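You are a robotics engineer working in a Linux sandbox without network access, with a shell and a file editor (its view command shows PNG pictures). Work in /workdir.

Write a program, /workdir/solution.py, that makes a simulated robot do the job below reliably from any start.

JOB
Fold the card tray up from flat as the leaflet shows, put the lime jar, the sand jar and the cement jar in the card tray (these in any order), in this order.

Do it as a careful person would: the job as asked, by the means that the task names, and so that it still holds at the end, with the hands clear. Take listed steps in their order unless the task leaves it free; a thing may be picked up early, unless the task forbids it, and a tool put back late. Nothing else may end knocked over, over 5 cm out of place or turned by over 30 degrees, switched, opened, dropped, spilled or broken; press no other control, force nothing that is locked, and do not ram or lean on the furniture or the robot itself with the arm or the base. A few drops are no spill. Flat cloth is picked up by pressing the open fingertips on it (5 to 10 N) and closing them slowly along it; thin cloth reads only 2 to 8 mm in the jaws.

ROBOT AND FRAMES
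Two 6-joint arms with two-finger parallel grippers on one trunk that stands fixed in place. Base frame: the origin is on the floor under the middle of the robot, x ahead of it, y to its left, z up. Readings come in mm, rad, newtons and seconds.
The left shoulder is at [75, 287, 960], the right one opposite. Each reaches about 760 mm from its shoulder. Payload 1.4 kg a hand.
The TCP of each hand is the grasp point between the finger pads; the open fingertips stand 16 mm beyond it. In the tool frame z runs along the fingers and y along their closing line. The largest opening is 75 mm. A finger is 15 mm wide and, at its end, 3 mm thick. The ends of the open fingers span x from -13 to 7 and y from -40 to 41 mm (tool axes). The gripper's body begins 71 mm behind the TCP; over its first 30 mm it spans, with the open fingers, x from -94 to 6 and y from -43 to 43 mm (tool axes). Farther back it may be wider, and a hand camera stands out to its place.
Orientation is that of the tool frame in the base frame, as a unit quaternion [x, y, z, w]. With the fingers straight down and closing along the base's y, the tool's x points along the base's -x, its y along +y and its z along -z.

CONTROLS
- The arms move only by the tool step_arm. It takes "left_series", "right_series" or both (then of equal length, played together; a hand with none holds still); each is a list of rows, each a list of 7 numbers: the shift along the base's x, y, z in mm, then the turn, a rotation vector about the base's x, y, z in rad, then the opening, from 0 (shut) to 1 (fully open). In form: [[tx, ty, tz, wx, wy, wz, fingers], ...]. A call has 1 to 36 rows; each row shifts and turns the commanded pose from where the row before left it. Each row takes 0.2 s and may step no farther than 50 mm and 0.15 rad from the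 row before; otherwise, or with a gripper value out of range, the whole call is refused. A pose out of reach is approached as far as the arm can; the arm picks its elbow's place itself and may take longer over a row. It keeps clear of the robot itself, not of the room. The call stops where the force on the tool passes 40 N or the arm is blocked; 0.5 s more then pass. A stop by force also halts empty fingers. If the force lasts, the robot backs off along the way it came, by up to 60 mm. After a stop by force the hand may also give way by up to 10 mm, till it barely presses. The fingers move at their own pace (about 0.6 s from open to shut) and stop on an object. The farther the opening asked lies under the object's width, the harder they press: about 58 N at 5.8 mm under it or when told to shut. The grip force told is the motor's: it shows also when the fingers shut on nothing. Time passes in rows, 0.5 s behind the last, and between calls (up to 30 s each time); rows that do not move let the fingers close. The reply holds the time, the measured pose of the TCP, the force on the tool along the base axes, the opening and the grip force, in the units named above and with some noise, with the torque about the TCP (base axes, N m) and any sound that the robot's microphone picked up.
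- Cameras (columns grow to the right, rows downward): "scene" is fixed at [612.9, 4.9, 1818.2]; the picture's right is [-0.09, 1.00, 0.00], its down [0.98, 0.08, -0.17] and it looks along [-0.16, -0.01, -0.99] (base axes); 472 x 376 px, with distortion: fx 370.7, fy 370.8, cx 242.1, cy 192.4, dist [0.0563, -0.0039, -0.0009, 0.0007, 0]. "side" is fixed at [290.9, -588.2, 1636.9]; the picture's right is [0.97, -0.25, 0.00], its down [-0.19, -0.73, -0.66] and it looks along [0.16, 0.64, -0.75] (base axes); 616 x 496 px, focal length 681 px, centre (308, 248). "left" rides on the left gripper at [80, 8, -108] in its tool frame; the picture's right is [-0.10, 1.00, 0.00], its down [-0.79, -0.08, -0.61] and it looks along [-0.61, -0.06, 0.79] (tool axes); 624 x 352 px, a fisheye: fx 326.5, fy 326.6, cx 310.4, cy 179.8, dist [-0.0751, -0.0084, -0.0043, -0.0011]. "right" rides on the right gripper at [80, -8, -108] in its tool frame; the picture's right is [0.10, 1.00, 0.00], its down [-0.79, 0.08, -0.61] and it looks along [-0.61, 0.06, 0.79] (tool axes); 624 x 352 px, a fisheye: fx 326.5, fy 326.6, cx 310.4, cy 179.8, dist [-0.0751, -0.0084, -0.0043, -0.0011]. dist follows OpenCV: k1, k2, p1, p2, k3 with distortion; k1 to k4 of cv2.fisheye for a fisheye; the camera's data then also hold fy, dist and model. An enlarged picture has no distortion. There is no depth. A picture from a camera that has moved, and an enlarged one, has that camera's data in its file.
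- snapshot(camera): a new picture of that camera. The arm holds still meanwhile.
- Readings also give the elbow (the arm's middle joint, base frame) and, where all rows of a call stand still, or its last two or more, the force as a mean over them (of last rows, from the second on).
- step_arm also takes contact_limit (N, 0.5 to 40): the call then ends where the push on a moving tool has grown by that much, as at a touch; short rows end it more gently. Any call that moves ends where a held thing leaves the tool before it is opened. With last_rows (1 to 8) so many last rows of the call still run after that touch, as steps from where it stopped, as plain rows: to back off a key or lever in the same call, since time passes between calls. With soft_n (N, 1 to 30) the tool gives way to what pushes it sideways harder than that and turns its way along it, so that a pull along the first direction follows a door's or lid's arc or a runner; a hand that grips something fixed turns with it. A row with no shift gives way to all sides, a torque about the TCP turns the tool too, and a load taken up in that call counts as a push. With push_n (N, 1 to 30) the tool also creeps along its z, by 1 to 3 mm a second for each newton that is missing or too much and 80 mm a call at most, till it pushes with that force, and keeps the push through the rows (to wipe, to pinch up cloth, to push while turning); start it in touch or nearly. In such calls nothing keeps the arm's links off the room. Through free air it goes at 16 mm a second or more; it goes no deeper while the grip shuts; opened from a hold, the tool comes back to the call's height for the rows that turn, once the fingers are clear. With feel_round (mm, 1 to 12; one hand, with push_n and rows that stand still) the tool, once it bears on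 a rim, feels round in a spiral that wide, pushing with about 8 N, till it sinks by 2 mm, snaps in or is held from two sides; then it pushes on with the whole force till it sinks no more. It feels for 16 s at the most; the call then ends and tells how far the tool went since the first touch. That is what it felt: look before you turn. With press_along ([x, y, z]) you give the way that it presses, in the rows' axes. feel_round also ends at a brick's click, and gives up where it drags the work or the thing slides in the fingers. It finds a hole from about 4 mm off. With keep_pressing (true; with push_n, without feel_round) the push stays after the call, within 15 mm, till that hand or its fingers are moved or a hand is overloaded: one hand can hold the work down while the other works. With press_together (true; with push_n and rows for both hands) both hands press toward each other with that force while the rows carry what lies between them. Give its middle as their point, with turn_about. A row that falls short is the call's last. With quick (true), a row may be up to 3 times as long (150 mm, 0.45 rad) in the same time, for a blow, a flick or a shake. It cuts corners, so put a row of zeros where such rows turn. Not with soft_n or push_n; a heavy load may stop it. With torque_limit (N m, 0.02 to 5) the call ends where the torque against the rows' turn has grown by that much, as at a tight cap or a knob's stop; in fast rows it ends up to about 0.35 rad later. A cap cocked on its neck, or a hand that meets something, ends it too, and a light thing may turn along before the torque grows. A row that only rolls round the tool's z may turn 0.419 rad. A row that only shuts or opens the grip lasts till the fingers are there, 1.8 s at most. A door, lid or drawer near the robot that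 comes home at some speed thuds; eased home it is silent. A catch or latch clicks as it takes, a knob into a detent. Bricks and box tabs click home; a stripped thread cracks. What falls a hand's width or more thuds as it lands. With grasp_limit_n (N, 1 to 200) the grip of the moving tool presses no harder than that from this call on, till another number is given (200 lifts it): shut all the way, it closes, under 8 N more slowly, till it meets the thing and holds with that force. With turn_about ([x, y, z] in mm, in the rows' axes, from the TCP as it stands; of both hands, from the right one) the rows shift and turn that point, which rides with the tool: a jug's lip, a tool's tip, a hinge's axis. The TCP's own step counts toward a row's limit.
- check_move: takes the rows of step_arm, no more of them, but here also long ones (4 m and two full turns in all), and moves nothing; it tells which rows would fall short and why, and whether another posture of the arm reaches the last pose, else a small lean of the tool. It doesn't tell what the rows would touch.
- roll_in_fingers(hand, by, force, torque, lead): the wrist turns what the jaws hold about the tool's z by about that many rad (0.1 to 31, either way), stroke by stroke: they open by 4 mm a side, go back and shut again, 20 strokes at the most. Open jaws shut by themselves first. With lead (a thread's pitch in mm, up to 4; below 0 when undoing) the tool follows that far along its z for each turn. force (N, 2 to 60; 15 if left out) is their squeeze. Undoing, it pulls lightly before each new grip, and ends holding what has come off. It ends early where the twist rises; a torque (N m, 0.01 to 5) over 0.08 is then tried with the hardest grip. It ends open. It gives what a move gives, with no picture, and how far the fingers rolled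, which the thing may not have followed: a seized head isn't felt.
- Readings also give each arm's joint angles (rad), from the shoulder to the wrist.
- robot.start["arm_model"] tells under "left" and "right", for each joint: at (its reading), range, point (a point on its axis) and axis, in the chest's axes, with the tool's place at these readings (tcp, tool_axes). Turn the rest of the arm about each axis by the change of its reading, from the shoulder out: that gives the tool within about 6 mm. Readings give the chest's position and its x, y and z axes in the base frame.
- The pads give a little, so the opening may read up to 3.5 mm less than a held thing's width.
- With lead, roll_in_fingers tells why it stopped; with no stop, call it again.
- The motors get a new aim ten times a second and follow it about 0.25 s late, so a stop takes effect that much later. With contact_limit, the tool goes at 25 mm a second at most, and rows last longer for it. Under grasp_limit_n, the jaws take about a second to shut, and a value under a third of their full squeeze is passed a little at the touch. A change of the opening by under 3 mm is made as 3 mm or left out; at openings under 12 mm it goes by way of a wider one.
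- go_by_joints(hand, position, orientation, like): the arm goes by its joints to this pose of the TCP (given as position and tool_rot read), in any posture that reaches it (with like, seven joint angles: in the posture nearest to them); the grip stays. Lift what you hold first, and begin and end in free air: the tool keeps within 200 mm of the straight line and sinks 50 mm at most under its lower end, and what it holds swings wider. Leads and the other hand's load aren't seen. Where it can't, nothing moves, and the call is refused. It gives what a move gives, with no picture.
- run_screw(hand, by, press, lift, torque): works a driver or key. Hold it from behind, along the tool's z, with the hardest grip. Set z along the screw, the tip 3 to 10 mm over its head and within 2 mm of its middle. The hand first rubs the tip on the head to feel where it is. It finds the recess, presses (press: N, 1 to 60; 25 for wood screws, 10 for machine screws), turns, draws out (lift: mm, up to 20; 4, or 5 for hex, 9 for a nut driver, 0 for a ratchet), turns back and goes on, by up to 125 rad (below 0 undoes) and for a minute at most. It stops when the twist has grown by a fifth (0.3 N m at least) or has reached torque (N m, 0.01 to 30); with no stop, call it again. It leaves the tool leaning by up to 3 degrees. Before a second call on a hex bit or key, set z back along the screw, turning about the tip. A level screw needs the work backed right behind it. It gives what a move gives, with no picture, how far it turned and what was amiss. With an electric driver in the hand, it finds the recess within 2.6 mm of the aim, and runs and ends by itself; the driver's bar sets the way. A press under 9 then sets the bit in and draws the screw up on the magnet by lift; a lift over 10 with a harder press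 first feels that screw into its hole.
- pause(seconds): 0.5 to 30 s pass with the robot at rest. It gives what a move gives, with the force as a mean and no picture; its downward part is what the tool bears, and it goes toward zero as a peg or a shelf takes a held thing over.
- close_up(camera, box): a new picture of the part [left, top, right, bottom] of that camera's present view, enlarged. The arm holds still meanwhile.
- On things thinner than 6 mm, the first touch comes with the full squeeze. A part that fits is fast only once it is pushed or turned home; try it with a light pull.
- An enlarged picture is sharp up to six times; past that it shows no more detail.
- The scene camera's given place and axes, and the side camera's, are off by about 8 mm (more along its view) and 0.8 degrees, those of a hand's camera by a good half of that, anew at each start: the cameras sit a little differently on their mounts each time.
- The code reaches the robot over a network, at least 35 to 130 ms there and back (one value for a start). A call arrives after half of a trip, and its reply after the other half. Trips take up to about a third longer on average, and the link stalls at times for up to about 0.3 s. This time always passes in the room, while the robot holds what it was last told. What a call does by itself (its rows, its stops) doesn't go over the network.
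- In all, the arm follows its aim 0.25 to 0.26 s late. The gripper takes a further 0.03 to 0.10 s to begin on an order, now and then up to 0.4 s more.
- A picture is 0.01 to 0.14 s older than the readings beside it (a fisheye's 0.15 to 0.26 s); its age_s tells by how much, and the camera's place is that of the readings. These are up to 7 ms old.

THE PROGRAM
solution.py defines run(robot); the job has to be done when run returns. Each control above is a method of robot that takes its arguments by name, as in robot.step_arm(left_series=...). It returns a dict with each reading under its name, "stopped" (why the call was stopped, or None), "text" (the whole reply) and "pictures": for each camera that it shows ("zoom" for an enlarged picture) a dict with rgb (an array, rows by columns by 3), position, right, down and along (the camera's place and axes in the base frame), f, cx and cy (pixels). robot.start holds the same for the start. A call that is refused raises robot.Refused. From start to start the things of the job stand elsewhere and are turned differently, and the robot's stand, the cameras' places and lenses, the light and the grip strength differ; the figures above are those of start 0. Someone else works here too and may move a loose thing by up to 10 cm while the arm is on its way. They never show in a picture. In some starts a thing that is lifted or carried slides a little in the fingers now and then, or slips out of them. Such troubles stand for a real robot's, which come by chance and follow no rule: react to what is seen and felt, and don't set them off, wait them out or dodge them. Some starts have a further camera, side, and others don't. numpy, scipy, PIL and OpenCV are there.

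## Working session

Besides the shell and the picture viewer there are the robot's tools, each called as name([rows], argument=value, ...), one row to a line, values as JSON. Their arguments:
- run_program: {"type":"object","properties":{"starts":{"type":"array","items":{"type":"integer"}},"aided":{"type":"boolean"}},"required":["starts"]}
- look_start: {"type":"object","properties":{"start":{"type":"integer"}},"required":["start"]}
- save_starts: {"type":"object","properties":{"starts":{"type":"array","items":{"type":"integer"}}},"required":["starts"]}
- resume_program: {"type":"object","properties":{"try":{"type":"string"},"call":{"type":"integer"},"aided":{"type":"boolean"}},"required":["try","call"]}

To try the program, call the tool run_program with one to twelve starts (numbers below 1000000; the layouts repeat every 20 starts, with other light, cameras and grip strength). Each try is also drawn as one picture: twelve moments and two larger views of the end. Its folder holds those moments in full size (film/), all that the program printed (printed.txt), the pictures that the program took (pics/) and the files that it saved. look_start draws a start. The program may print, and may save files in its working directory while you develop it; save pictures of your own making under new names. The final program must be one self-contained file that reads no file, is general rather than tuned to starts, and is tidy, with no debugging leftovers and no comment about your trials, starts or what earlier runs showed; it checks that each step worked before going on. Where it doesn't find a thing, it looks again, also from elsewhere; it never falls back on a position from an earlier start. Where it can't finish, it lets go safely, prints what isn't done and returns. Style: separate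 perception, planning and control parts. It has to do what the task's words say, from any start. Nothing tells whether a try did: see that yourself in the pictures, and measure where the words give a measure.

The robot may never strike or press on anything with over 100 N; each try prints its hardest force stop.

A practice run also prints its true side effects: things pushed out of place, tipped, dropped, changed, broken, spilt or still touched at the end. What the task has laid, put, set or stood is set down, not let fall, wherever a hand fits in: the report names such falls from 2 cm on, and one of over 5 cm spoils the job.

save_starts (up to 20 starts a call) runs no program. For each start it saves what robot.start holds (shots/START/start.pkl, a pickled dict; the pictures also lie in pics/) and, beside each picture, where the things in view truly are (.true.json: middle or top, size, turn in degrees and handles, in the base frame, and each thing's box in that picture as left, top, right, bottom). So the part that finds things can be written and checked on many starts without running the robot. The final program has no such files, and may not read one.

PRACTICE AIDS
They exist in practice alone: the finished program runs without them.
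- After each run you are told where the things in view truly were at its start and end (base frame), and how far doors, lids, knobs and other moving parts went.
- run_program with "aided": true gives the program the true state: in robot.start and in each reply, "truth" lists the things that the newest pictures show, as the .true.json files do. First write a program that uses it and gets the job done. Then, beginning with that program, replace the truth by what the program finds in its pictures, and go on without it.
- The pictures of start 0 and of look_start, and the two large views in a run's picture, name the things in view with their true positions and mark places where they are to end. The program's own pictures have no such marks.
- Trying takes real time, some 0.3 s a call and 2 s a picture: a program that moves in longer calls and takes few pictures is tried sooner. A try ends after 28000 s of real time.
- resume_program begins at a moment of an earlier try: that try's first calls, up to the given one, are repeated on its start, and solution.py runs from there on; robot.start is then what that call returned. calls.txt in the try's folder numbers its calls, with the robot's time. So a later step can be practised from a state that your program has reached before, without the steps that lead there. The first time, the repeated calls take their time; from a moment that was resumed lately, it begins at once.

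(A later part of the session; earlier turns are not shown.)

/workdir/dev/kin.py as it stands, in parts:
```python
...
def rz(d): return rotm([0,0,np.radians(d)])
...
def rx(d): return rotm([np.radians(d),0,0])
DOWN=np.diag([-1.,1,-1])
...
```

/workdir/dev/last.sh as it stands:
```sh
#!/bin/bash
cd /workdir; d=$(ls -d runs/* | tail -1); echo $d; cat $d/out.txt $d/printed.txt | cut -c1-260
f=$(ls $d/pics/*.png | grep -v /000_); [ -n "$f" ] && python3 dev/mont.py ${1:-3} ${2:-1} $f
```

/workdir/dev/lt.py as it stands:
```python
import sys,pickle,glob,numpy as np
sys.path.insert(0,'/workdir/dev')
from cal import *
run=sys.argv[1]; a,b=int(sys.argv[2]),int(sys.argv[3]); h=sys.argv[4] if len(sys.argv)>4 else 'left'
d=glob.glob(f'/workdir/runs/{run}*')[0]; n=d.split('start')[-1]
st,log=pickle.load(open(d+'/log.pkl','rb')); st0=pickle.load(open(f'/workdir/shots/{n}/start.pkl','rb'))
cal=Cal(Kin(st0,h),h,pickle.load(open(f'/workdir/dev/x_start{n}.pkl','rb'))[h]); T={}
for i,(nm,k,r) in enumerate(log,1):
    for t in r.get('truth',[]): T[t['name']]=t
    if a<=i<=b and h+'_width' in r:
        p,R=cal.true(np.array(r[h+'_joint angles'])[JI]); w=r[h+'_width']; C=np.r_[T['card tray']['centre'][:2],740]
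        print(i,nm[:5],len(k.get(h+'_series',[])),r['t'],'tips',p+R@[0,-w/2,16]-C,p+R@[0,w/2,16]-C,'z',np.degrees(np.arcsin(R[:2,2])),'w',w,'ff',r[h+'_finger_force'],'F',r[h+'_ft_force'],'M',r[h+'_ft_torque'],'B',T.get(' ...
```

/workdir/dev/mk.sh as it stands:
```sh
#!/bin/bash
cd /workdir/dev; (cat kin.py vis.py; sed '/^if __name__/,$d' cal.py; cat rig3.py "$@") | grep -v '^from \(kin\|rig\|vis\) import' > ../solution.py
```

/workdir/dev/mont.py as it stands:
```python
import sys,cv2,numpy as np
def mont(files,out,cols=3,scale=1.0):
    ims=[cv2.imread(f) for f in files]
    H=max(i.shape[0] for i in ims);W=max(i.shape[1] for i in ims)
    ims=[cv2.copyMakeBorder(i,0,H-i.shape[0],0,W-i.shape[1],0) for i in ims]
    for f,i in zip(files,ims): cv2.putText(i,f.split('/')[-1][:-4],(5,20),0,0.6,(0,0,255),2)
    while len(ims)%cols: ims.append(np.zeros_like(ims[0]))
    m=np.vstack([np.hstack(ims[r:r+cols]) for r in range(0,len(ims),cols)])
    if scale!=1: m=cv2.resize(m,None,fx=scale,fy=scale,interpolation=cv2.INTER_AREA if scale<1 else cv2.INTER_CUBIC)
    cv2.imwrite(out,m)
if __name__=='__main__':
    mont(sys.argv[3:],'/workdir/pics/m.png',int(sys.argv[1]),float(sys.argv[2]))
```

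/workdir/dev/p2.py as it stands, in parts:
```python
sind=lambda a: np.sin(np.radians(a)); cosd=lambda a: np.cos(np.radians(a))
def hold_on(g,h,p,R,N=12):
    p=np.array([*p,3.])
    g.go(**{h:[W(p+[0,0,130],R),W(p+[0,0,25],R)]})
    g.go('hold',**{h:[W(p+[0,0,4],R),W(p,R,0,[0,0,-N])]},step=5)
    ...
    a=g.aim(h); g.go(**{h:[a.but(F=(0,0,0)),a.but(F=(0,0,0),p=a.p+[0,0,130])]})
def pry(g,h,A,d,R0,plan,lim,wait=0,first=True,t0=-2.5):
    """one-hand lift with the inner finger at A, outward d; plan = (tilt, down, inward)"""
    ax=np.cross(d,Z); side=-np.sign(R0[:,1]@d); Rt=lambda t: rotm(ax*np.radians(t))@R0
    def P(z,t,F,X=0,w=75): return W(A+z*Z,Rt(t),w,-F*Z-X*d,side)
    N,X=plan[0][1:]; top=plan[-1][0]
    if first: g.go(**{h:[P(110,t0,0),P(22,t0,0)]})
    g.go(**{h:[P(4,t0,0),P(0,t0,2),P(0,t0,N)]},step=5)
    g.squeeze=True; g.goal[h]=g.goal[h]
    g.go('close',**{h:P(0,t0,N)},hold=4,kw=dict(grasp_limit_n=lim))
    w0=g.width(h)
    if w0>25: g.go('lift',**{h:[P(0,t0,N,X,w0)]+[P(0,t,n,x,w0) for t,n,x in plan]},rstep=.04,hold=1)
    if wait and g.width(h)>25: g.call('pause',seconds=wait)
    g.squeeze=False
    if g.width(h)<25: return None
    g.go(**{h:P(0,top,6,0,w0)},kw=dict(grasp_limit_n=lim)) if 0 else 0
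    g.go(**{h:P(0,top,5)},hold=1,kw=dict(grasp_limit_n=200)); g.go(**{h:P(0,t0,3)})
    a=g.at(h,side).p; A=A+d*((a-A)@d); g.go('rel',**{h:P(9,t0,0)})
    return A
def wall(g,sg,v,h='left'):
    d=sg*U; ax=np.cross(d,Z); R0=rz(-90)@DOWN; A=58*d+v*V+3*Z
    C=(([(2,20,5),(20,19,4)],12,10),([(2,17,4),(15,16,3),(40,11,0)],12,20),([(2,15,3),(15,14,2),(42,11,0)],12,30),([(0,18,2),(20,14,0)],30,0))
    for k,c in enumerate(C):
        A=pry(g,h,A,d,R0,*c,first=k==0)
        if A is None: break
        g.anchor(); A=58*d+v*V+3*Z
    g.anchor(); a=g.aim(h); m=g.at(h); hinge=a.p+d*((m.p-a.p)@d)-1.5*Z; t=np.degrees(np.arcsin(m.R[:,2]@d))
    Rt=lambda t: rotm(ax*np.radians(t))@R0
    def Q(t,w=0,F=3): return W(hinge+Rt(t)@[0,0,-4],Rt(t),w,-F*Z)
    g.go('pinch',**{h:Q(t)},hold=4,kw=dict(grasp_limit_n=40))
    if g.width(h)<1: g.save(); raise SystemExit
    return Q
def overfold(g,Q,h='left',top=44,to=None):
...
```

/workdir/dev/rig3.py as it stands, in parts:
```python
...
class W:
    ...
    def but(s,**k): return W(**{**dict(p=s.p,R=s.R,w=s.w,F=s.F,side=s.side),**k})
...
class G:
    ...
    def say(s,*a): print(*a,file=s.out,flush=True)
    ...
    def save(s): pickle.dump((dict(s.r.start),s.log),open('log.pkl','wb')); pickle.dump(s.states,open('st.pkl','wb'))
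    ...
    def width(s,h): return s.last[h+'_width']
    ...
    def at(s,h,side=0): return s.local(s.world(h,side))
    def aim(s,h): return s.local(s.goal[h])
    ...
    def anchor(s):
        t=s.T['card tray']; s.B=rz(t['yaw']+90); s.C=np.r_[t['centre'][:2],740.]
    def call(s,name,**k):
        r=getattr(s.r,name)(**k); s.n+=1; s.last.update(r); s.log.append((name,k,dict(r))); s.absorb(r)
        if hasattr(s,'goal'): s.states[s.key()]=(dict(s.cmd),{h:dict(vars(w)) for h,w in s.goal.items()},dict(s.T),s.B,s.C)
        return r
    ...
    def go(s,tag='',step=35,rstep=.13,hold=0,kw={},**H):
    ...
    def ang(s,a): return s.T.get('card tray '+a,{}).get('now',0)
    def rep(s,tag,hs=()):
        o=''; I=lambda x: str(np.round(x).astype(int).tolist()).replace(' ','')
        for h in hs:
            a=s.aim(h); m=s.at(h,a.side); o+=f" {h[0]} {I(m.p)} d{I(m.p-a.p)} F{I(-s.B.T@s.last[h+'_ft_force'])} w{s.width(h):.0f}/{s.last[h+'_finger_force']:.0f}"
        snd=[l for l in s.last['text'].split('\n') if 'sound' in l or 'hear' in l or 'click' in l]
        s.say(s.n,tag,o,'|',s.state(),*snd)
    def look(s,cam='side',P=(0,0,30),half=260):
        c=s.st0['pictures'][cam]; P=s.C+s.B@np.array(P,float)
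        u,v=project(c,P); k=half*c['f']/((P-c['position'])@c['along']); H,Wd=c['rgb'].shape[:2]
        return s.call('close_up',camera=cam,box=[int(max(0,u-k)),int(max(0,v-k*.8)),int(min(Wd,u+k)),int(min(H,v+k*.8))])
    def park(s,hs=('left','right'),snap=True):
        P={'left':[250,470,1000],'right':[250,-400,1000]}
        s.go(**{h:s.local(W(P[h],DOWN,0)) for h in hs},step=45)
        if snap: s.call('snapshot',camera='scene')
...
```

resume_program(try="026_start8", call=35, aided=true)

```text
start 8: the program ran to its end; ended at 178 s after 6 calls; force stops 0; side effects: keep box is still touched; keep box front is still touched; picture: runs/027_start8/film.png
truly, at the start (base frame, mm): card tray middle [365.0, 180.0, 741.0], turned -90.0 degrees; lime jar middle [323.0, -140.0, 777.0], turned -90.0 degrees; card tray inside top [369.0, 180.0, 743.0], turned -90.0 degrees; sand jar middle [405.0, -140.0, 777.0], turned -90.0 degrees; cement jar middle [487.0, -140.0, 777.0], turned -90.0 degrees; jar tray middle [405.0, -140.0, 745.0], turned -90.0 degrees; card tray front wall middle [269.0, 180.0, 741.0], turned to 0.0 degrees (shut 90.0, open 0.0); card tray right inner wall middle [365.0, -22.0, 741.0], turned to 0.0 degrees (shut 90.0, open 0.0); card tray right front ear middle [271.0, 45.0, 741.0], turned to 0.0 degrees (shut 90.0, open 0.0); card tray right wall top middle [365.0, 10.0, 741.0], turned to 0.0 degrees (shut 90.0, open 0.0); card tray right outer wall middle [365.0, 42.0, 741.0], turned to 0.0 degrees (shut 90.0, open 0.0); card tray back wall middle [461.0, 180.0, 741.0], turned to 0.0 degrees (shut 90.0, open 0.0); card tray left front ear middle [271.0, 315.0, 741.0], turned to 0.0 degrees (shut 90.0, open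 0.0); card tray left outer wall middle [365.0, 318.0, 741.0], turned to 0.0 degrees (shut 90.0, open 0.0); card tray right back ear middle [459.0, 45.0, 741.0], turned to 0.0 degrees (shut 90.0, open 0.0); card tray left wall top middle [365.0, 350.0, 741.0], turned to 0.0 degrees (shut 90.0, open 0.0)
truly, at the end (base frame, mm): card tray middle [411.0, 176.0, 742.0], turned -91.0 degrees; lime jar middle [323.0, -140.0, 777.0], turned -90.0 degrees; card tray inside top [415.0, 176.0, 743.0], turned -91.0 degrees; sand jar middle [405.0, -140.0, 777.0], turned -90.0 degrees; cement jar middle [487.0, -140.0, 777.0], turned -90.0 degrees; card tray front wall middle [316.0, 178.0, 742.0], turned to 0.9 degrees (shut 90.0, open 0.0); card tray left front ear middle [319.0, 312.0, 742.0], turned to 0.4 degrees (shut 90.0, open 0.0); card tray right front ear middle [315.0, 43.0, 742.0], turned to 0.1 degrees (shut 90.0, open 0.0); card tray left outer wall middle [413.0, 314.0, 742.0], turned to 0.5 degrees (shut 90.0, open 0.0); card tray back wall middle [485.0, 175.0, 770.0], turned to 76.0 degrees (shut 90.0, open 0.0); card tray right outer wall middle [409.0, 39.0, 742.0], turned to 0.1 degrees (shut 90.0, open 0.0); card tray left wall top middle [413.0, 346.0, 742.0], turned to -0.1 degrees (shut 90.0, open 0.0); card tray right wall top middle [409.0, 7.0, 742.0], turned to -0.1 degrees (shut 90.0, open 0.0); card tray left back ear middle [486.0, 310.0, 768.0], turned to -0.1 degrees (shut 90.0, open 0.0); card tray right back ear middle [483.0, 41.0, 768.0], turned to -0.2 degrees (shut 90.0, open 0.0); card tray left inner wall middle [414.0, 378.0, 742.0], turned to -0.1 degrees (shut 90.0, open 0.0)
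truly, parts that move: card tray front wall turns from 90 (shut) to 0 (open) degrees: 0 at the start, 0 to 3.1 on the way, 0.9 at the end; card tray right inner wall turns from 90 (shut) to 0 (open) degrees: 0 at the start, 0 to 0 on the way, -0 at the end; card tray right front ear turns from 90 (shut) to 0 (open) degrees: 0 at the start, 0 to 0.2 on the way, 0.1 at the end; card tray right wall top turns from 90 (shut) to 0 (open) degrees: 0 at the start, -0.1 to 0 on the way, -0.1 at the end; card tray right outer wall turns from 90 (shut) to 0 (open) degrees: 0 at the start, 0 to 0.6 on the way, 0.1 at the end; card tray back wall turns from 90 (shut) to 0 (open) degrees: 0 at the start, 0 to 128.5 on the way, 76 at the end; card tray left front ear turns from 90 (shut) to 0 (open) degrees: 0 at the start, 0 to 0.4 on the way, 0.4 at the end; card tray left outer wall turns from 90 (shut) to 0 (open) degrees: 0 at the start, 0 to 0.9 on the way, 0.5 at the end
```

```bash
cd /workdir; bash dev/last.sh
```

```text
runs/027_start8
[-102.9    0.3   -1.1] [0. 0. 0.] 0
1 w71  l [-103,1,-2] d[0,1,0] F[0,1,-20] w72/0 | tray [0, 0, 2] yaw -1 tilt 0 B=76
None [0.06, -0.69, 0.02] [306.6, 167.9, 754.2]
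2 w68  l [-102,1,-1] d[1,0,0] F[1,1,-21] w69/1 | tray [-1, 0, 2] yaw -1 tilt 0 B=76
None [0.02, -0.71, 0.03] [308.3, 167.6, 754.5]
3 w65  l [-101,0,-2] d[2,0,-1] F[-1,1,-20] w66/0 | tray [-1, 0, 2] yaw -1 tilt 0 B=76
None [0.04, -0.68, -0.01] [308.7, 167.7, 754.3]
4 w62  l [-101,1,-2] d[2,0,-1] F[-2,3,-21] w64/1 | tray [-2, 0, 2] yaw -1 tilt 0 B=76
None [0.07, -0.66, -0.04] [309.1, 168.0, 753.9]
5 w59  l [-100,0,-2] d[3,0,-1] F[0,0,-19] w63/10 | tray [-2, 0, 2] yaw -1 tilt 0 B=76
None [0.04, -0.6, -0.01] [309.3, 167.6, 754.0]
```

```bash
cd /workdir; python3 - <<'E'
s=open('dev/p2.py').read()
old=s[s.index("    g.squeeze=True; g.goal[h]=g.goal[h]"):s.index("    w0=g.width(h)\n")]
new='''    g.go(**{h:[P(0,t0,N,0,w) for w in np.r_[np.arange(72,wexp,-3),wexp]]},kw=dict(grasp_limit_n=lim))
    g.squeeze=True
    g.call('step_arm',**{h+'_series':[[0]*6+[w/75] for w in np.r_[np.arange(wexp-3,max(wexp-30,0),-3),0,0]]},grasp_limit_n=lim); g.rep('close',[h])
'''
s=s.replace(old,new).replace("def pry(g,h,A,d,R0,plan,lim,wait=0,","def pry(g,h,A,d,R0,plan,lim,wait=0,wexp=66,")
s=s.replace("C=(([(2,20,5),(20,19,4)],12,10),([(2,17,4),(15,16,3),(40,11,0)],12,20),([(2,15,3),(15,14,2),(42,11,0)],12,30),([(0,18,2),(20,14,0)],30,0))",
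"C=(([(2,20,5),(20,19,4)],12,10,66),([(2,17,4),(15,16,3),(40,11,0)],12,20,63),([(2,15,3),(15,14,2),(42,11,0)],12,30,57),([(0,18,2),(20,14,0)],30,0,30))")
s=s.replace("def Q(t,w=0,F=3): return W(hinge+Rt(t)@[0,0,-4],Rt(t),w,-F*Z)","def Q(t,w=0,F=3): return W(hinge+Rt(t)@[0,0,-7],Rt(t),w,-F*Z)")
open('dev/p2.py','w').write(s)
E
cat > dev/e20.py <<'E'
@guard
def run(robot):
    g=G(robot,8); g.park(['left'])
    Q=wall(g,-1,0)
    overfold(g,Q,to=[385,180])
    g.park(); g.anchor()
    g.look(); g.save()
E
bash dev/mk.sh p2.py e20.py; python3 dev/dry.py 8 026_start8:33
```

```text
(no output)
```

resume_program(try="026_start8", call=33, aided=true)

```text
start 8: the program ran to its end; ended at 404 s after 40 calls; force stops 0; side effects: none; picture: runs/028_start8/film.png
truly, at the start (base frame, mm): card tray middle [365.0, 180.0, 741.0], turned -90.0 degrees; lime jar middle [323.0, -140.0, 777.0], turned -90.0 degrees; card tray inside top [369.0, 180.0, 743.0], turned -90.0 degrees; sand jar middle [405.0, -140.0, 777.0], turned -90.0 degrees; cement jar middle [487.0, -140.0, 777.0], turned -90.0 degrees; jar tray middle [405.0, -140.0, 745.0], turned -90.0 degrees; card tray front wall middle [269.0, 180.0, 741.0], turned to 0.0 degrees (shut 90.0, open 0.0); card tray right inner wall middle [365.0, -22.0, 741.0], turned to 0.0 degrees (shut 90.0, open 0.0); card tray right front ear middle [271.0, 45.0, 741.0], turned to 0.0 degrees (shut 90.0, open 0.0); card tray right wall top middle [365.0, 10.0, 741.0], turned to 0.0 degrees (shut 90.0, open 0.0); card tray right outer wall middle [365.0, 42.0, 741.0], turned to 0.0 degrees (shut 90.0, open 0.0); card tray back wall middle [461.0, 180.0, 741.0], turned to 0.0 degrees (shut 90.0,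 open 0.0); card tray left front ear middle [271.0, 315.0, 741.0], turned to 0.0 degrees (shut 90.0, open 0.0); card tray left outer wall middle [365.0, 318.0, 741.0], turned to 0.0 degrees (shut 90.0, open 0.0); card tray right back ear middle [459.0, 45.0, 741.0], turned to 0.0 degrees (shut 90.0, open 0.0); card tray left wall top middle [365.0, 350.0, 741.0], turned to 0.0 degrees (shut 90.0, open 0.0)
truly, at the end (base frame, mm): card tray middle [386.0, 180.0, 741.0], turned -91.0 degrees; lime jar middle [323.0, -140.0, 777.0], turned -90.0 degrees; card tray inside top [390.0, 180.0, 743.0], turned -91.0 degrees; sand jar middle [405.0, -140.0, 777.0], turned -90.0 degrees; cement jar middle [487.0, -140.0, 777.0], turned -90.0 degrees; card tray left front ear middle [313.0, 316.0, 768.0], turned to -0.6 degrees (shut 90.0, open 0.0); card tray left inner wall middle [390.0, 381.0, 742.0], turned to -0.1 degrees (shut 90.0, open 0.0); card tray left wall top middle [390.0, 350.0, 742.0], turned to -0.1 degrees (shut 90.0, open 0.0); card tray left outer wall middle [389.0, 317.0, 742.0], turned to 0.1 degrees (shut 90.0, open 0.0); card tray left back ear middle [463.0, 313.0, 768.0], turned to -0.1 degrees (shut 90.0, open 0.0); card tray front wall middle [310.0, 181.0, 769.0], turned to 70.5 degrees (shut 90.0, open 0.0); jar tray middle [405.0, -140.0, 745.0], turned -90.0 degrees; card tray back wall middle [460.0, 178.0, 770.0], turned to 75.0 degrees (shut 90.0, open 0.0)
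truly, parts that move: card tray front wall turns from 90 (shut) to 0 (open) degrees: 0 at the start, 0 to 119.8 on the way, 70.5 at the end; card tray right inner wall turns from 90 (shut) to 0 (open) degrees: 0 at the start, 0 to 0 on the way, -0 at the end; card tray right front ear turns from 90 (shut) to 0 (open) degrees: 0 at the start, -0.6 to 0.2 on the way, -0.6 at the end; card tray right wall top turns from 90 (shut) to 0 (open) degrees: 0 at the start, -0.1 to 0 on the way, -0.1 at the end; card tray right outer wall turns from 90 (shut) to 0 (open) degrees: 0 at the start, 0 to 1.3 on the way, 0.1 at the end; card tray back wall turns from 90 (shut) to 0 (open) degrees: 0 at the start, 0 to 128.5 on the way, 75 at the end; card tray left front ear turns from 90 (shut) to 0 (open) degrees: 0 at the start, -0.6 to 0.4 on the way, -0.6 at the end; card tray left outer wall turns from 90 (shut) to 0 (open) degrees: 0 at the start, 0 to 1.2 on the way, 0.1 at the end
```

```bash
cd /workdir; bash dev/last.sh
```

```text
runs/028_start8
6 close  l [-70,1,0] d[-12,1,-3] F[-1,2,-18] w60/9 | tray [-2, 1, 2] yaw -1 tilt 0 B=76
7 lift  l [-64,3,1] d[-6,3,-2] F[6,0,-17] w58/8 | tray [-2, 1, 1] yaw -1 tilt 0 F=25 B=76
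11 rel  l [-67,1,13] d[-1,1,1] F[0,-2,0] w75/0 | tray [-2, 1, 1] yaw -1 tilt 0 F=10 B=76
14 close  l [-70,-1,1] d[-12,-1,-2] F[1,3,-16] w57/9 | tray [-2, 0, 2] yaw -1 tilt 0 F=10 B=76
15 lift  l [-66,1,2] d[-8,1,-1] F[3,0,-9] w53/9 | tray [-1, 0, 1] yaw -1 tilt 0 F=53 B=76
19 rel  l [-64,-1,15] d[2,-1,3] F[-1,0,2] w75/0 | tray [-1, 0, 1] yaw -1 tilt 0 F=28 B=76
22 close  l [-72,0,1] d[-14,0,-2] F[-1,1,-15] w49/12 | tray [-3, 0, 2] yaw -1 tilt 0 F=29 B=76
23 lift  l [-64,2,8] d[-6,2,5] F[4,-1,-12] w38/8 | tray [1, 0, 1] yaw 0 tilt 0 F=80 B=76
27 rel  l [-58,-1,14] d[1,-1,2] F[-1,1,2] w75/0 | tray [6, -1, 1] yaw -1 tilt 0 F=46 B=76
30 close  l [-74,-1,1] d[-16,-1,-2] F[-1,2,-16] w2/31 | tray [-6, 0, 1] yaw -1 tilt 0 F=86 B=75
31 pinch  l [-70,-1,8] d[0,-1,-1] F[-1,1,0] w2/50 | tray [-4, 0, 4] yaw -1 tilt 2 F=85 B=75
32 over  l [-42,-5,28] d[22,-6,21] F[16,-4,-18] w2/50 | tray [23, -6, 15] yaw 0 tilt 12 F=112 B=75
34 back  l [-73,2,7] d[-3,1,-2] F[-4,2,1] w2/51 | tray [-7, 2, 2] yaw -1 tilt 1 F=85 B=75
35 moved  l [-91,2,13] d[4,-1,3] F[-3,1,0] w2/50 | tray [-25, 4, 6] yaw -1 tilt 3 F=81 B=75
37 off  l [-94,3,111] d[1,0,1] F[0,-1,1] w30/0 | tray [-24, 4, 1] yaw -1 tilt 0 F=70 B=75
```

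```bash
cd /workdir; ls runs/028_start8/film runs/028_start8/pics; python3 dev/lt.py 028 30 35; python3 dev/lt.py 026 26 31; python3 - <<'E'
import pickle
st,log=pickle.load(open('/workdir/runs/028_start8/log.pkl','rb'))
print(log[31][2]['text'])
E
```

```text
runs/028_start8/film:
00_0s.png
01_16s.png
02_43s.png
03_68s.png
04_84s.png
05_121s.png
06_170s.png
07_215s.png
08_274s.png
09_316s.png
10_395s.png
11_404s.png

runs/028_start8/pics:
050_scene.json
050_scene.png
095_scene.json
095_scene.png
096_zoom.json
096_zoom.png
30 step_ 11 359.9 tips [-70.3   1.    0.6] [-67.9   0.9   0.7] z [ 2.5 -0.4] w 2.4 ff 30.6 F [1.1, -1.8, 15.9] M [0.13, -0.2, 0.05] B 75.4 F 86.3
31 step_ 10 362.5 tips [-66.8   1.7   7.8] [-64.7   1.6   7.9] z [ 2.7 -0.3] w 2.1 ff 50.0 F [0.7, -0.6, -0.5] M [0.13, -0.17, -0.03] B 75.2 F 85.3
32 step_ 7 364.6 tips [-66.1   2.3  28.4] [-64.1   2.3  26.8] z [-37.2   0.4] w 2.5 ff 49.5 F [-15.9, 4.6, 17.5] M [-0.74, -2.91, -0.04] B 75.2 F 111.8
33 pause 0 395.2 tips [-65.3   2.8  16.5] [-63.5   2.8  15.1] z [-38.    0.7] w 2.3 ff 50.3 F [-0.5, -0.6, 6.6] M [0.25, -0.61, 0.05] B 75.2 F 119.8
34 step_ 7 397.2 tips [-67.1   1.8   6.5] [-65.    1.8   6.7] z [5.  0.1] w 2.1 ff 50.7 F [3.7, -2.0, -0.8] M [0.07, 0.04, -0.08] B 75.1 F 84.6
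35 step_ 3 398.3 tips [-67.1   1.   13.2] [-65.    1.   13.5] z [ 6.3 -0.3] w 2.1 ff 49.8 F [2.5, -0.6, -0.4] M [0.09, 0.03, -0.06] B 75.1 F 80.8
26 step_ 5 125.3 tips [66.8  3.  -0.8] [69.2  3.  -1.1] z [-6.7  0.9] w 2.4 ff 30.4 F [-2.1, -0.1, 19.6] M [0.05, 0.46, 0.02] B 81.6 F 0.1
27 step_ 10 127.9 tips [65.4  1.4  3.7] [67.5  1.3  3.4] z [-7.8  0.6] w 2.2 ff 48.7 F [0.3, -0.3, 3.5] M [-0.02, 0.15, -0.01] B 81.2 F 0.3
28 step_ 7 129.8 tips [65.3  1.5  9.2] [67.4  1.5 11.1] z [42.4 -0. ] w 2.8 ff 50.2 F [-3.8, -1.5, 22.8] M [-0.16, 3.32, 0.6] B 125.0 F 3.1
29 pause 0 160.4 tips [63.9  0.8  5.5] [65.7  0.8  7.1] z [42.8 -0.2] w 2.4 ff 49.7 F [-1.6, -1.3, 10.9] M [0.15, 1.17, 0.39] B 128.5 F 1.5
30 step_ 7 162.4 tips [65.9  1.8  5.6] [68.   1.8  5.4] z [-6.2  0.9] w 2.1 ff 48.4 F [-4.5, 2.7, 4.0] M [-0.26, 0.01, 0.0] B 83.3 F 1.3
31 step_ 5 163.9 tips [66.5  4.2  9.4] [68.6  4.2  9.2] z [-6.4  0.5] w 2.1 ff 48.8 F [-8.1, 1.5, 1.0] M [-0.02, -0.08, 0.05] B 82.2 F 1.0
t: 364.6
left_position: [373.6, 165.0, 773.2]
left_tool_rot: [0.687, 0.66, -0.234, -0.195]
left_ft_force: [-15.9, 4.6, 17.5]
left_ft_torque: [-0.74, -2.91, -0.04]
left_width: 2.5
left_finger_force: 49.5
left_joint angles: [0.398, 1.096, 0.0, 1.152, 1.461, 1.304, -1.292]
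left_elbow: [294.9, 200.9, 1081.1]
right_position: [248.3, -401.5, 1016.1]
right_tool_rot: [0.008, 1.0, -0.017, -0.012]
right_ft_force: [-0.8, 0.9, 0.4]
right_ft_torque: [0.03, 0.02, 0.03]
right_width: 0.0
right_finger_force: 38.2
right_joint angles: [-0.387, -0.056, 0.0, 1.74, 1.466, 1.611, -0.374]
right_elbow: [64.9, -301.8, 1223.8]
left joints allow a turn about the tool's z of: [0.698, -3.491]
chest position: [-0.3, -0.2, 959.9]
chest axes: [[1.0, 0.0, 0.0004], [0.0, 1.0, 0.0], [-0.0004, 0.0, 1.0]]
```

View /workdir/runs/028_start8/film.png

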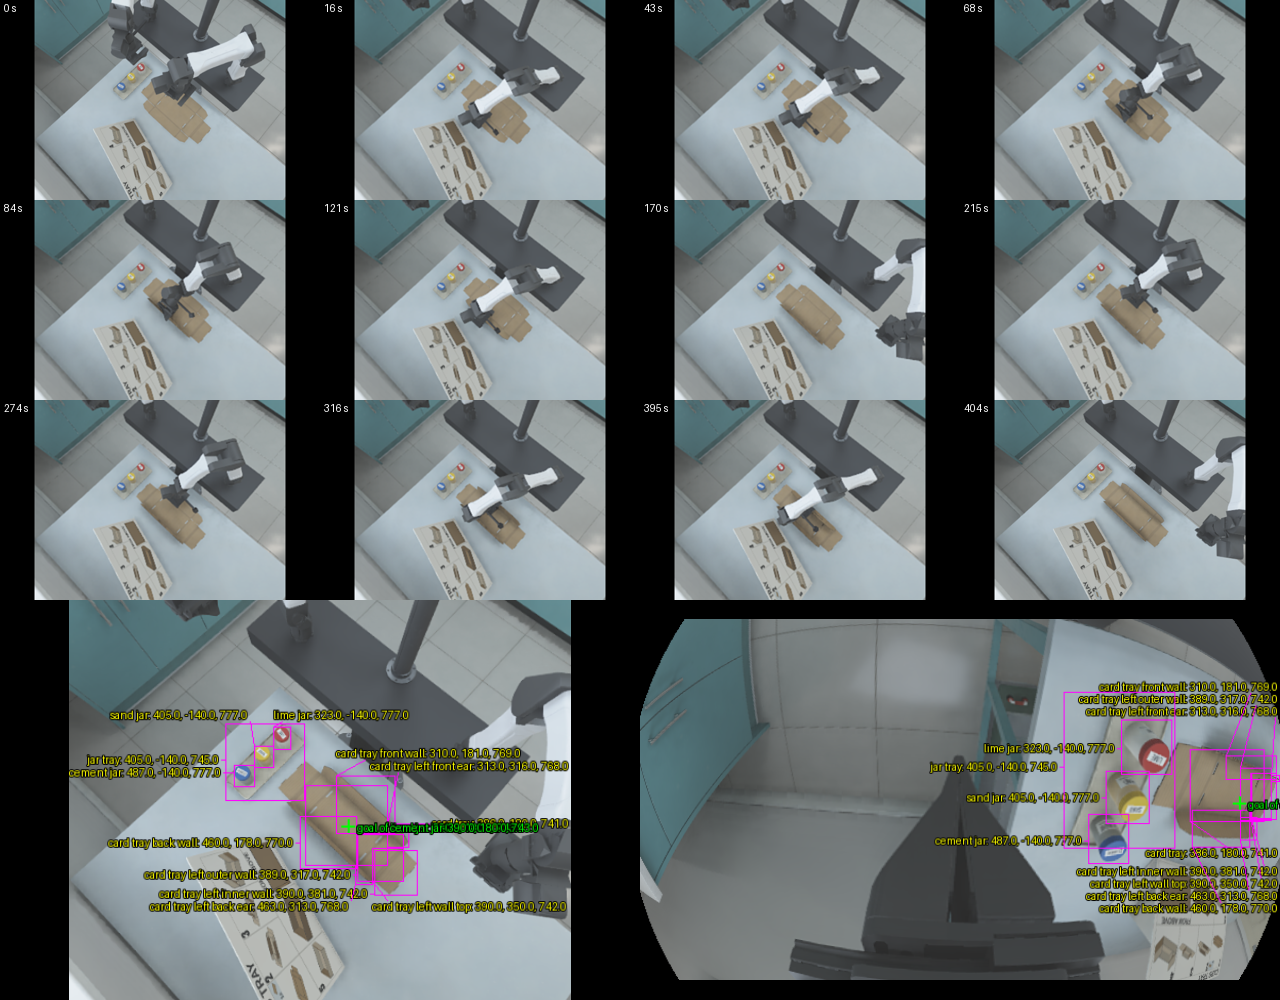

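```bash
cd /workdir; tail -3 runs/028_start8/calls.txt; cat > dev/p3.py <<'E'
HAND={1:'left',-1:'right'}
def holder(g,sv,v=-15,N=15,t=30): hold_on(g,HAND[-sv],(-20,sv*v),rx(sv*t)@DOWN,N)
def ear(g,su,sv,top=135,wait=10,r=42,l=30):
    h=HAND[sv]; th=g.ang('back wall' if su>0 else 'front wall'); R=rx(-sv*30)@rz(-sv*70)@DOWN
    H=np.array([su*(66.5+l*cosd(th)),sv*105,1.5+l*sind(th)]); n=np.array([-su*sind(th),0,cosd(th)]); e=sv*V
    def P(a,dz=0): return W(H+r*(cosd(a)*e+sind(a)*n)+9*(sind(a)*e-cosd(a)*n)+dz*Z,R)
    g.go(**{h:[P(-25,80),P(-25)]})
    g.go('ear',**{h:[P(a) for a in np.linspace(-15,top,16)]})
    g.call('pause',seconds=wait); g.rep('held',[h])
    g.go('off',**{h:[P(top-25),P(top-50,10),P(top-50,70)]})
E
cat > dev/e21.py <<'E'
@guard
def run(robot):
    g=G(robot,8); g.anchor()
    holder(g,1)
    for su in(1,-1):
        ear(g,su,1); g.look(P=(0,100,30),half=200); g.rep('')
    g.save()
E
bash dev/mk.sh p2.py p3.py e21.py; python3 dev/dry.py 8 028_start8
```

```text
71 404.1 s step_arm
72 404.1 s snapshot
73 404.2 s close_up
```

resume_program(try="028_start8", call=72, aided=true)

```text
start 8: the program ran to its end; ended at 448 s after 12 calls; force stops 0; side effects: keep box is still touched; picture: runs/029_start8/film.png
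truly, at the start (base frame, mm): card tray middle [365.0, 180.0, 741.0], turned -90.0 degrees; lime jar middle [323.0, -140.0, 777.0], turned -90.0 degrees; card tray inside top [369.0, 180.0, 743.0], turned -90.0 degrees; sand jar middle [405.0, -140.0, 777.0], turned -90.0 degrees; cement jar middle [487.0, -140.0, 777.0], turned -90.0 degrees; jar tray middle [405.0, -140.0, 745.0], turned -90.0 degrees; card tray front wall middle [269.0, 180.0, 741.0], turned to 0.0 degrees (shut 90.0, open 0.0); card tray right inner wall middle [365.0, -22.0, 741.0], turned to 0.0 degrees (shut 90.0, open 0.0); card tray right front ear middle [271.0, 45.0, 741.0], turned to 0.0 degrees (shut 90.0, open 0.0); card tray right wall top middle [365.0, 10.0, 741.0], turned to 0.0 degrees (shut 90.0, open 0.0); card tray right outer wall middle [365.0, 42.0, 741.0], turned to 0.0 degrees (shut 90.0, open 0.0); card tray back wall middle [461.0, 180.0, 741.0], turned to 0.0 degrees (shut 90.0, open 0.0); card tray left front ear middle [271.0, 315.0, 741.0], turned to 0.0 degrees (shut 90.0, open 0.0); card tray left outer wall middle [365.0, 318.0, 741.0], turned to 0.0 degrees (shut 90.0, open 0.0); card tray right back ear middle [459.0, 45.0, 741.0], turned to 0.0 degrees (shut 90.0, open 0.0); card tray left wall top middle [365.0, 350.0, 741.0], turned to 0.0 degrees (shut 90.0, open 0.0)
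truly, at the end (base frame, mm): card tray middle [386.0, 180.0, 741.0], turned -91.0 degrees; lime jar middle [323.0, -140.0, 777.0], turned -90.0 degrees; card tray inside top [390.0, 180.0, 743.0], turned -91.0 degrees; sand jar middle [405.0, -140.0, 777.0], turned -90.0 degrees; cement jar middle [487.0, -140.0, 777.0], turned -90.0 degrees; card tray front wall middle [308.0, 182.0, 768.0], turned to 67.3 degrees (shut 90.0, open 0.0); card tray left front ear middle [337.0, 295.0, 778.0], turned to 71.1 degrees (shut 90.0, open 0.0); card tray back wall middle [459.0, 178.0, 770.0], turned to 76.2 degrees (shut 90.0, open 0.0); card tray right outer wall middle [383.0, 42.0, 742.0], turned to 0.1 degrees (shut 90.0, open 0.0); card tray left back ear middle [433.0, 290.0, 775.0], turned to 77.9 degrees (shut 90.0, open 0.0); card tray right front ear middle [306.0, 47.0, 767.0], turned to -0.6 degrees (shut 90.0, open 0.0); card tray left outer wall middle [389.0, 317.0, 742.0], turned to 0.1 degrees (shut 90.0, open 0.0); card tray left wall top middle [390.0, 350.0, 742.0], turned to -0.1 degrees (shut 90.0, open 0.0); card tray right back ear middle [456.0, 44.0, 768.0], turned to -0.2 degrees (shut 90.0, open 0.0); card tray right wall top middle [382.0, 10.0, 742.0], turned to -0.1 degrees (shut 90.0, open 0.0); card tray left inner wall middle [390.0, 382.0, 742.0], turned to -0.1 degrees (shut 90.0, open 0.0)
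truly, parts that move: card tray front wall turns from 90 (shut) to 0 (open) degrees: 0 at the start, 0 to 119.8 on the way, 67.3 at the end; card tray right inner wall turns from 90 (shut) to 0 (open) degrees: 0 at the start, -0.1 to 0 on the way, -0.1 at the end; card tray right front ear turns from 90 (shut) to 0 (open) degrees: 0 at the start, -0.6 to 0.2 on the way, -0.6 at the end; card tray right wall top turns from 90 (shut) to 0 (open) degrees: 0 at the start, -0.1 to 0 on the way, -0.1 at the end; card tray right outer wall turns from 90 (shut) to 0 (open) degrees: 0 at the start, 0 to 1.3 on the way, 0.1 at the end; card tray back wall turns from 90 (shut) to 0 (open) degrees: 0 at the start, 0 to 81 on the way, 76.2 at the end; card tray left front ear turns from 90 (shut) to 0 (open) degrees: 0 at the start, -0.6 to 120.8 on the way, 71.1 at the end; card tray left outer wall turns from 90 (shut) to 0 (open) degrees: 0 at the start, 0 to 1.2 on the way, 0.1 at the end
```

```bash
cd /workdir; bash dev/last.sh 2
```

```text
runs/029_start8
2 hold  r [-24,-19,0] d[-4,-4,-3] F[-1,0,-18] w0/39 | tray [0, 0, 1] yaw -1 tilt 0 F=70 B=75
4 ear  l [42,89,40] d[2,8,0] F[3,-1,-1] w0/38 | tray [0, 0, 1] yaw -1 tilt 0 F=70 B=81 lbe=131
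5 held  l [42,88,40] d[3,7,0] F[2,-1,0] w0/38 | tray [0, 0, 1] yaw -1 tilt 0 F=70 B=80 lbe=132
6 off  l [33,119,107] d[-1,1,-4] F[-1,1,1] w0/38 | tray [0, 0, 1] yaw -1 tilt 0 F=70 B=76 lbe=78
7   | tray [0, 0, 1] yaw -1 tilt 0 F=70 B=76 lbe=78
9 ear  l [-41,88,40] d[2,7,-2] F[-2,-2,0] w0/39 | tray [0, 0, 1] yaw -1 tilt 0 F=69 B=76 lfe=120 lbe=78
10 held  l [-40,88,40] d[2,7,-1] F[-1,-1,0] w0/39 | tray [0, 0, 1] yaw -1 tilt 0 F=69 B=76 lfe=121 lbe=78
11 off  l [-39,118,109] d[-2,1,-4] F[0,1,3] w0/38 | tray [0, 0, 1] yaw -1 tilt 0 F=67 B=76 lfe=71 lbe=78
12   | tray [0, 0, 1] yaw -1 tilt 0 F=67 B=76 lfe=71 lbe=78
```

View /workdir/pics/m.png

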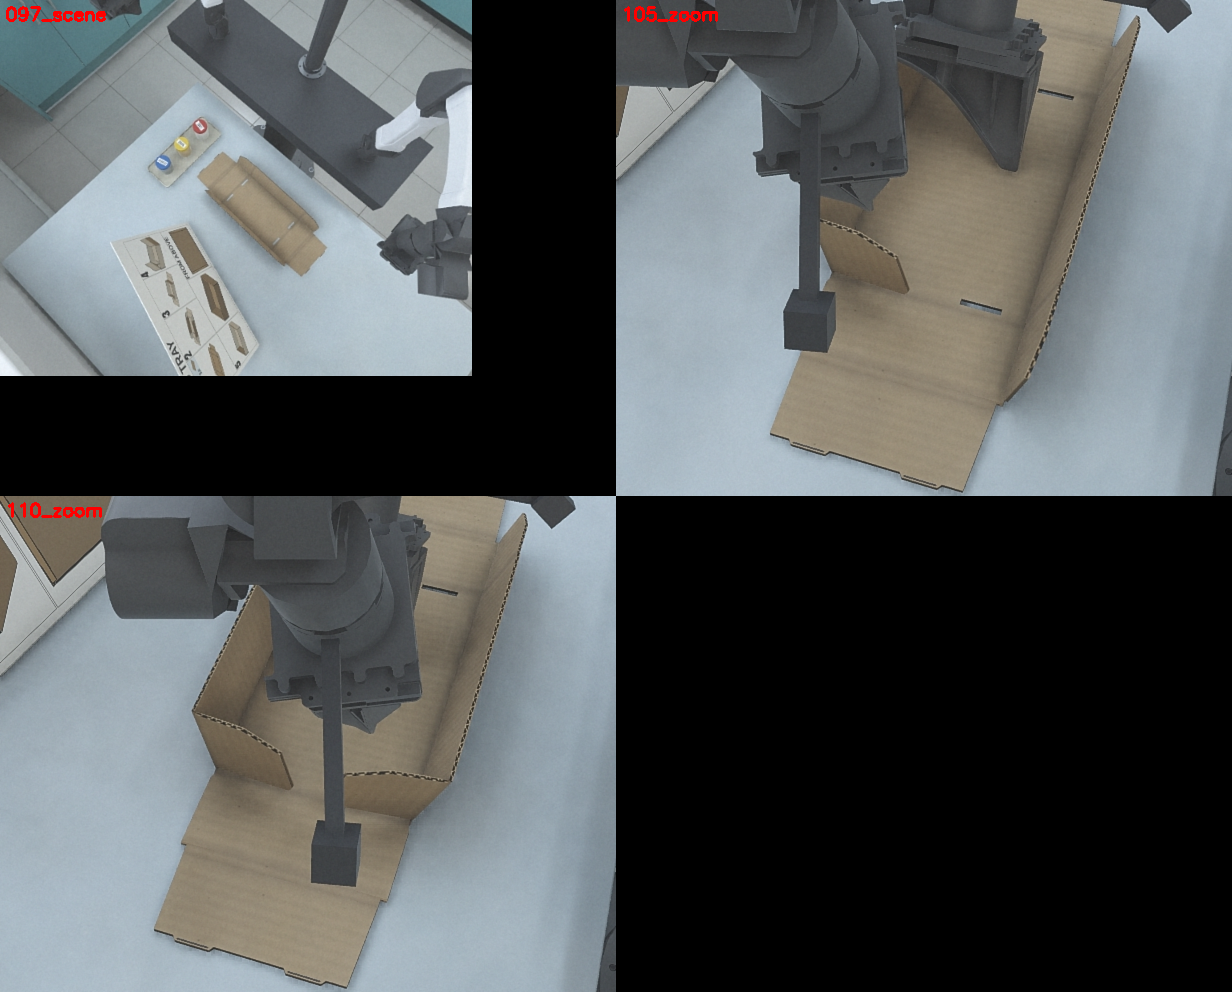

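```bash
cd /workdir; cat > dev/e22.py <<'E'
def trial(g,t,C,sv=1):
    h=HAND[sv]; g.anchor(); e=sv*V; R=rx(-sv*t)@DOWN
    def P(s,z,Fs=0,Fz=0): return W(s*e+(z+3*sind(t))*Z,R,75,Fs*e+Fz*Z,sv)
    def A(a,F=C): return P(108.5+120.5*cosd(a),120.5*sind(a),-F*cosd(a)-1*sind(a),-F*sind(a)+min(1,a/4)*cosd(a))
    g.go(left=[P(242,100),P(242,15)])
    g.go(left=[P(242,3),P(242,0,0,-2.5)],step=5)
    g.go(left=P(229,0,-C,-2.5),step=3,hold=1); m=g.at(h,sv); o=f"t{t} C{C} in {m.p} |"
    g.go(left=A(0))
    for a in (2,4,7,10,15,20,25,30):
        g.go(left=A(a),step=2); m=g.at(h,sv); o+=f" {m.p[1]:.0f},{m.p[2]:.0f}:{g.ang('left outer wall'):.0f}+{g.ang('left wall top'):.0f}+{g.ang('left inner wall'):.0f}"
        if a>5 and g.ang('left outer wall')<1: break
    g.say(o); ok=g.ang('left outer wall')>5; g.go('off',left=[g.aim(h).but(F=(0,0,0)),P(245,g.aim(h).p[2]+10)]); return ok
@guard
def run(robot):
    g=G(robot,8)
    for t,C in((20,3),(35,3),(8,3),(20,4.5)):
        if trial(g,t,C): break
    g.look(P=(0,150,30),half=200)
    g.save()
E
bash dev/mk.sh p2.py p3.py e22.py; python3 dev/dry.py 8 029_start8; tail -1 runs/029_start8/calls.txt
```

```text
84 448.5 s close_up
```

resume_program(try="029_start8", call=84, aided=true)

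```text
start 8: the program ran to its end; ended at 493 s after 32 calls; force stops 0; side effects: keep box is still touched; picture: runs/030_start8/film.png
truly, at the start (base frame, mm): card tray middle [365.0, 180.0, 741.0], turned -90.0 degrees; lime jar middle [323.0, -140.0, 777.0], turned -90.0 degrees; card tray inside top [369.0, 180.0, 743.0], turned -90.0 degrees; sand jar middle [405.0, -140.0, 777.0], turned -90.0 degrees; cement jar middle [487.0, -140.0, 777.0], turned -90.0 degrees; jar tray middle [405.0, -140.0, 745.0], turned -90.0 degrees; card tray front wall middle [269.0, 180.0, 741.0], turned to 0.0 degrees (shut 90.0, open 0.0); card tray right inner wall middle [365.0, -22.0, 741.0], turned to 0.0 degrees (shut 90.0, open 0.0); card tray right front ear middle [271.0, 45.0, 741.0], turned to 0.0 degrees (shut 90.0, open 0.0); card tray right wall top middle [365.0, 10.0, 741.0], turned to 0.0 degrees (shut 90.0, open 0.0); card tray right outer wall middle [365.0, 42.0, 741.0], turned to 0.0 degrees (shut 90.0, open 0.0); card tray back wall middle [461.0, 180.0, 741.0], turned to 0.0 degrees (shut 90.0, open 0.0); card tray left front ear middle [271.0, 315.0, 741.0], turned to 0.0 degrees (shut 90.0, open 0.0); card tray left outer wall middle [365.0, 318.0, 741.0], turned to 0.0 degrees (shut 90.0, open 0.0); card tray right back ear middle [459.0, 45.0, 741.0], turned to 0.0 degrees (shut 90.0, open 0.0); card tray left wall top middle [365.0, 350.0, 741.0], turned to 0.0 degrees (shut 90.0, open 0.0)
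truly, at the end (base frame, mm): card tray middle [386.0, 180.0, 741.0], turned -91.0 degrees; lime jar middle [323.0, -140.0, 777.0], turned -90.0 degrees; card tray inside top [390.0, 180.0, 743.0], turned -91.0 degrees; sand jar middle [405.0, -140.0, 777.0], turned -90.0 degrees; cement jar middle [487.0, -140.0, 777.0], turned -90.0 degrees; card tray front wall middle [308.0, 181.0, 768.0], turned to 67.3 degrees (shut 90.0, open 0.0); card tray left inner wall middle [390.0, 381.0, 746.0], turned to -0.7 degrees (shut 90.0, open 0.0); card tray left wall top middle [390.0, 349.0, 745.0], turned to -1.0 degrees (shut 90.0, open 0.0); card tray back wall middle [459.0, 178.0, 770.0], turned to 76.1 degrees (shut 90.0, open 0.0); card tray right outer wall middle [383.0, 42.0, 742.0], turned to 0.2 degrees (shut 90.0, open 0.0); card tray left outer wall middle [389.0, 317.0, 743.0], turned to 3.1 degrees (shut 90.0, open 0.0); card tray left front ear middle [337.0, 295.0, 778.0], turned to 71.0 degrees (shut 90.0, open 0.0); card tray left back ear middle [433.0, 290.0, 775.0], turned to 77.9 degrees (shut 90.0, open 0.0); card tray right front ear middle [306.0, 47.0, 767.0], turned to -0.6 degrees (shut 90.0, open 0.0); card tray right back ear middle [456.0, 43.0, 768.0], turned to -0.2 degrees (shut 90.0, open 0.0); card tray right wall top middle [382.0, 10.0, 742.0], turned to -0.1 degrees (shut 90.0, open 0.0)
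truly, parts that move: card tray front wall turns from 90 (shut) to 0 (open) degrees: 0 at the start, 0 to 70.5 on the way, 67.3 at the end; card tray right inner wall turns from 90 (shut) to 0 (open) degrees: 0 at the start, -0.1 to 0 on the way, -0.1 at the end; card tray right front ear turns from 90 (shut) to 0 (open) degrees: 0 at the start, -0.6 to 0 on the way, -0.6 at the end; card tray right wall top turns from 90 (shut) to 0 (open) degrees: 0 at the start, -0.1 to 0 on the way, -0.1 at the end; card tray right outer wall turns from 90 (shut) to 0 (open) degrees: 0 at the start, 0 to 0.2 on the way, 0.2 at the end; card tray back wall turns from 90 (shut) to 0 (open) degrees: 0 at the start, 0 to 81 on the way, 76.1 at the end; card tray left front ear turns from 90 (shut) to 0 (open) degrees: 0 at the start, -0.6 to 120.8 on the way, 71 at the end; card tray left outer wall turns from 90 (shut) to 0 (open) degrees: 0 at the start, 0 to 20.4 on the way, 3.1 at the end
```

```bash
cd /workdir; bash dev/last.sh 2
```

```text
runs/030_start8
t20 C3 in [ -0.3 227.1   1.3] | 228,8:2+1+1 228,11:3+2+1 227,17:4+3+3 213,25:0+0+1
9 off  l [2,243,36] d[2,-2,3] F[0,1,2] w75/0 | tray [0, 0, 1] yaw -1 tilt 0 F=67 B=76 lfe=71 lbe=78
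t35 C3 in [  1.1 228.2   2.1] | 228,7:2+1+1 227,13:4+2+2 226,18:5+3+3 213,28:0+1+1
18 off  l [3,244,39] d[3,-1,4] F[2,2,-2] w75/0 | tray [0, 0, 1] yaw -1 tilt 0 F=67 B=76 lfe=71 lbe=78
t8 C3 in [ -0.8 226.9   0.7] | 227,6:2+1+1 226,10:4+2+1 226,17:5+3+3 225,23:7+5+4 223,31:10+6+6 219,42:12+9+8 214,50:15+11+10 209,61:20+11+10
31 off  l [2,244,75] d[2,-1,4] F[3,1,1] w75/0 | tray [0, 0, 1] yaw -1 tilt 0 F=67 B=76 lfe=71 lbe=78 lo=3
```

```bash
cd /workdir; cat >> dev/p3.py <<'E'
def E(sv,side,s,z,t,w,Fs=0,Fz=0,u=0): return W(sv*s*V+z*Z+u*U,rx(-sv*t)@DOWN,w,sv*Fs*V+Fz*Z,side*sv)
def raise_end(g,sv,t0=5,C=3.5,log=False):
    h=HAND[sv]; P=lambda s,z,t,Fs=0,Fz=0: E(sv,1,s,z,t,75,Fs,Fz,-10)
    g.go(**{h:[P(242,110,t0),P(242,18,t0)]})
    g.go(**{h:[P(242,3,t0),P(242,0,t0,0,-4)]},step=5)
    g.go('in',**{h:P(229,0,t0,-C,-4)},step=3,hold=1)
    path=[P(229,0,t0,-C,0),P(228,10,t0+2,-C,.7),P(224,28,t0+6,-C,.8),P(214,48,16,-3,.8),P(190,70,22,-2.5,.6),P(160,87,25,-2.5),P(128,96,25,-3),P(95,92,25,-3,-1.5),P(72,78,25,-2,-3)]
    if log:
        for k,w in enumerate(path): g.go(f'p{k}',**{h:w},step=3 if k<3 else 8)
    else: g.go(**{h:path[:3]},step=3); g.go('up',**{h:path[3:]},step=8)
    g.call('pause',seconds=15); g.rep('held',[h])
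    g.go('rel',**{h:[P(100,95,25),P(135,100,25),P(180,105,25),P(190,150,25)]},step=15)
def close_end(g,sv,log=False):
    h=HAND[sv]; P=lambda s,z,t,w=42,Fs=0,Fz=0: E(sv,-1,s,z,t,w,Fs,Fz,-12)
    g.go(**{h:[P(185,140,25),P(180,92,25)]})
    path=[P(150,92,25,42,-1),P(125,97,25,42,-3),P(95,92,25,42,-3,-1.5),P(74,78,25,42,-3,-3),P(70,62,18,42,-4,-5),P(71,45,5,40,-4,-6),P(76,30,0,34,-4,-5),P(85,14,0,25,-4,-3),P(98,12,0,12,-3,-3)]
    for k,w in enumerate(path): g.go(f'c{k}' if log else '',**{h:w},step=8)
    g.go('pinch',**{h:P(105,12,0,0,-2,-3)},hold=3)
    g.go(**{h:P(90,12,0,30)},hold=1); g.go('off',**{h:P(90,100,0,30)})
E
cat > dev/e23.py <<'E'
@guard
def run(robot):
    g=G(robot,8)
    raise_end(g,1,log=True)
    g.look(P=(0,100,50),half=200)
    close_end(g,1,log=True)
    g.look(P=(0,100,50),half=200)
    g.save()
E
bash dev/mk.sh p2.py p3.py e23.py; python3 dev/dry.py 8 029_start8
```

```text
(no output)
```

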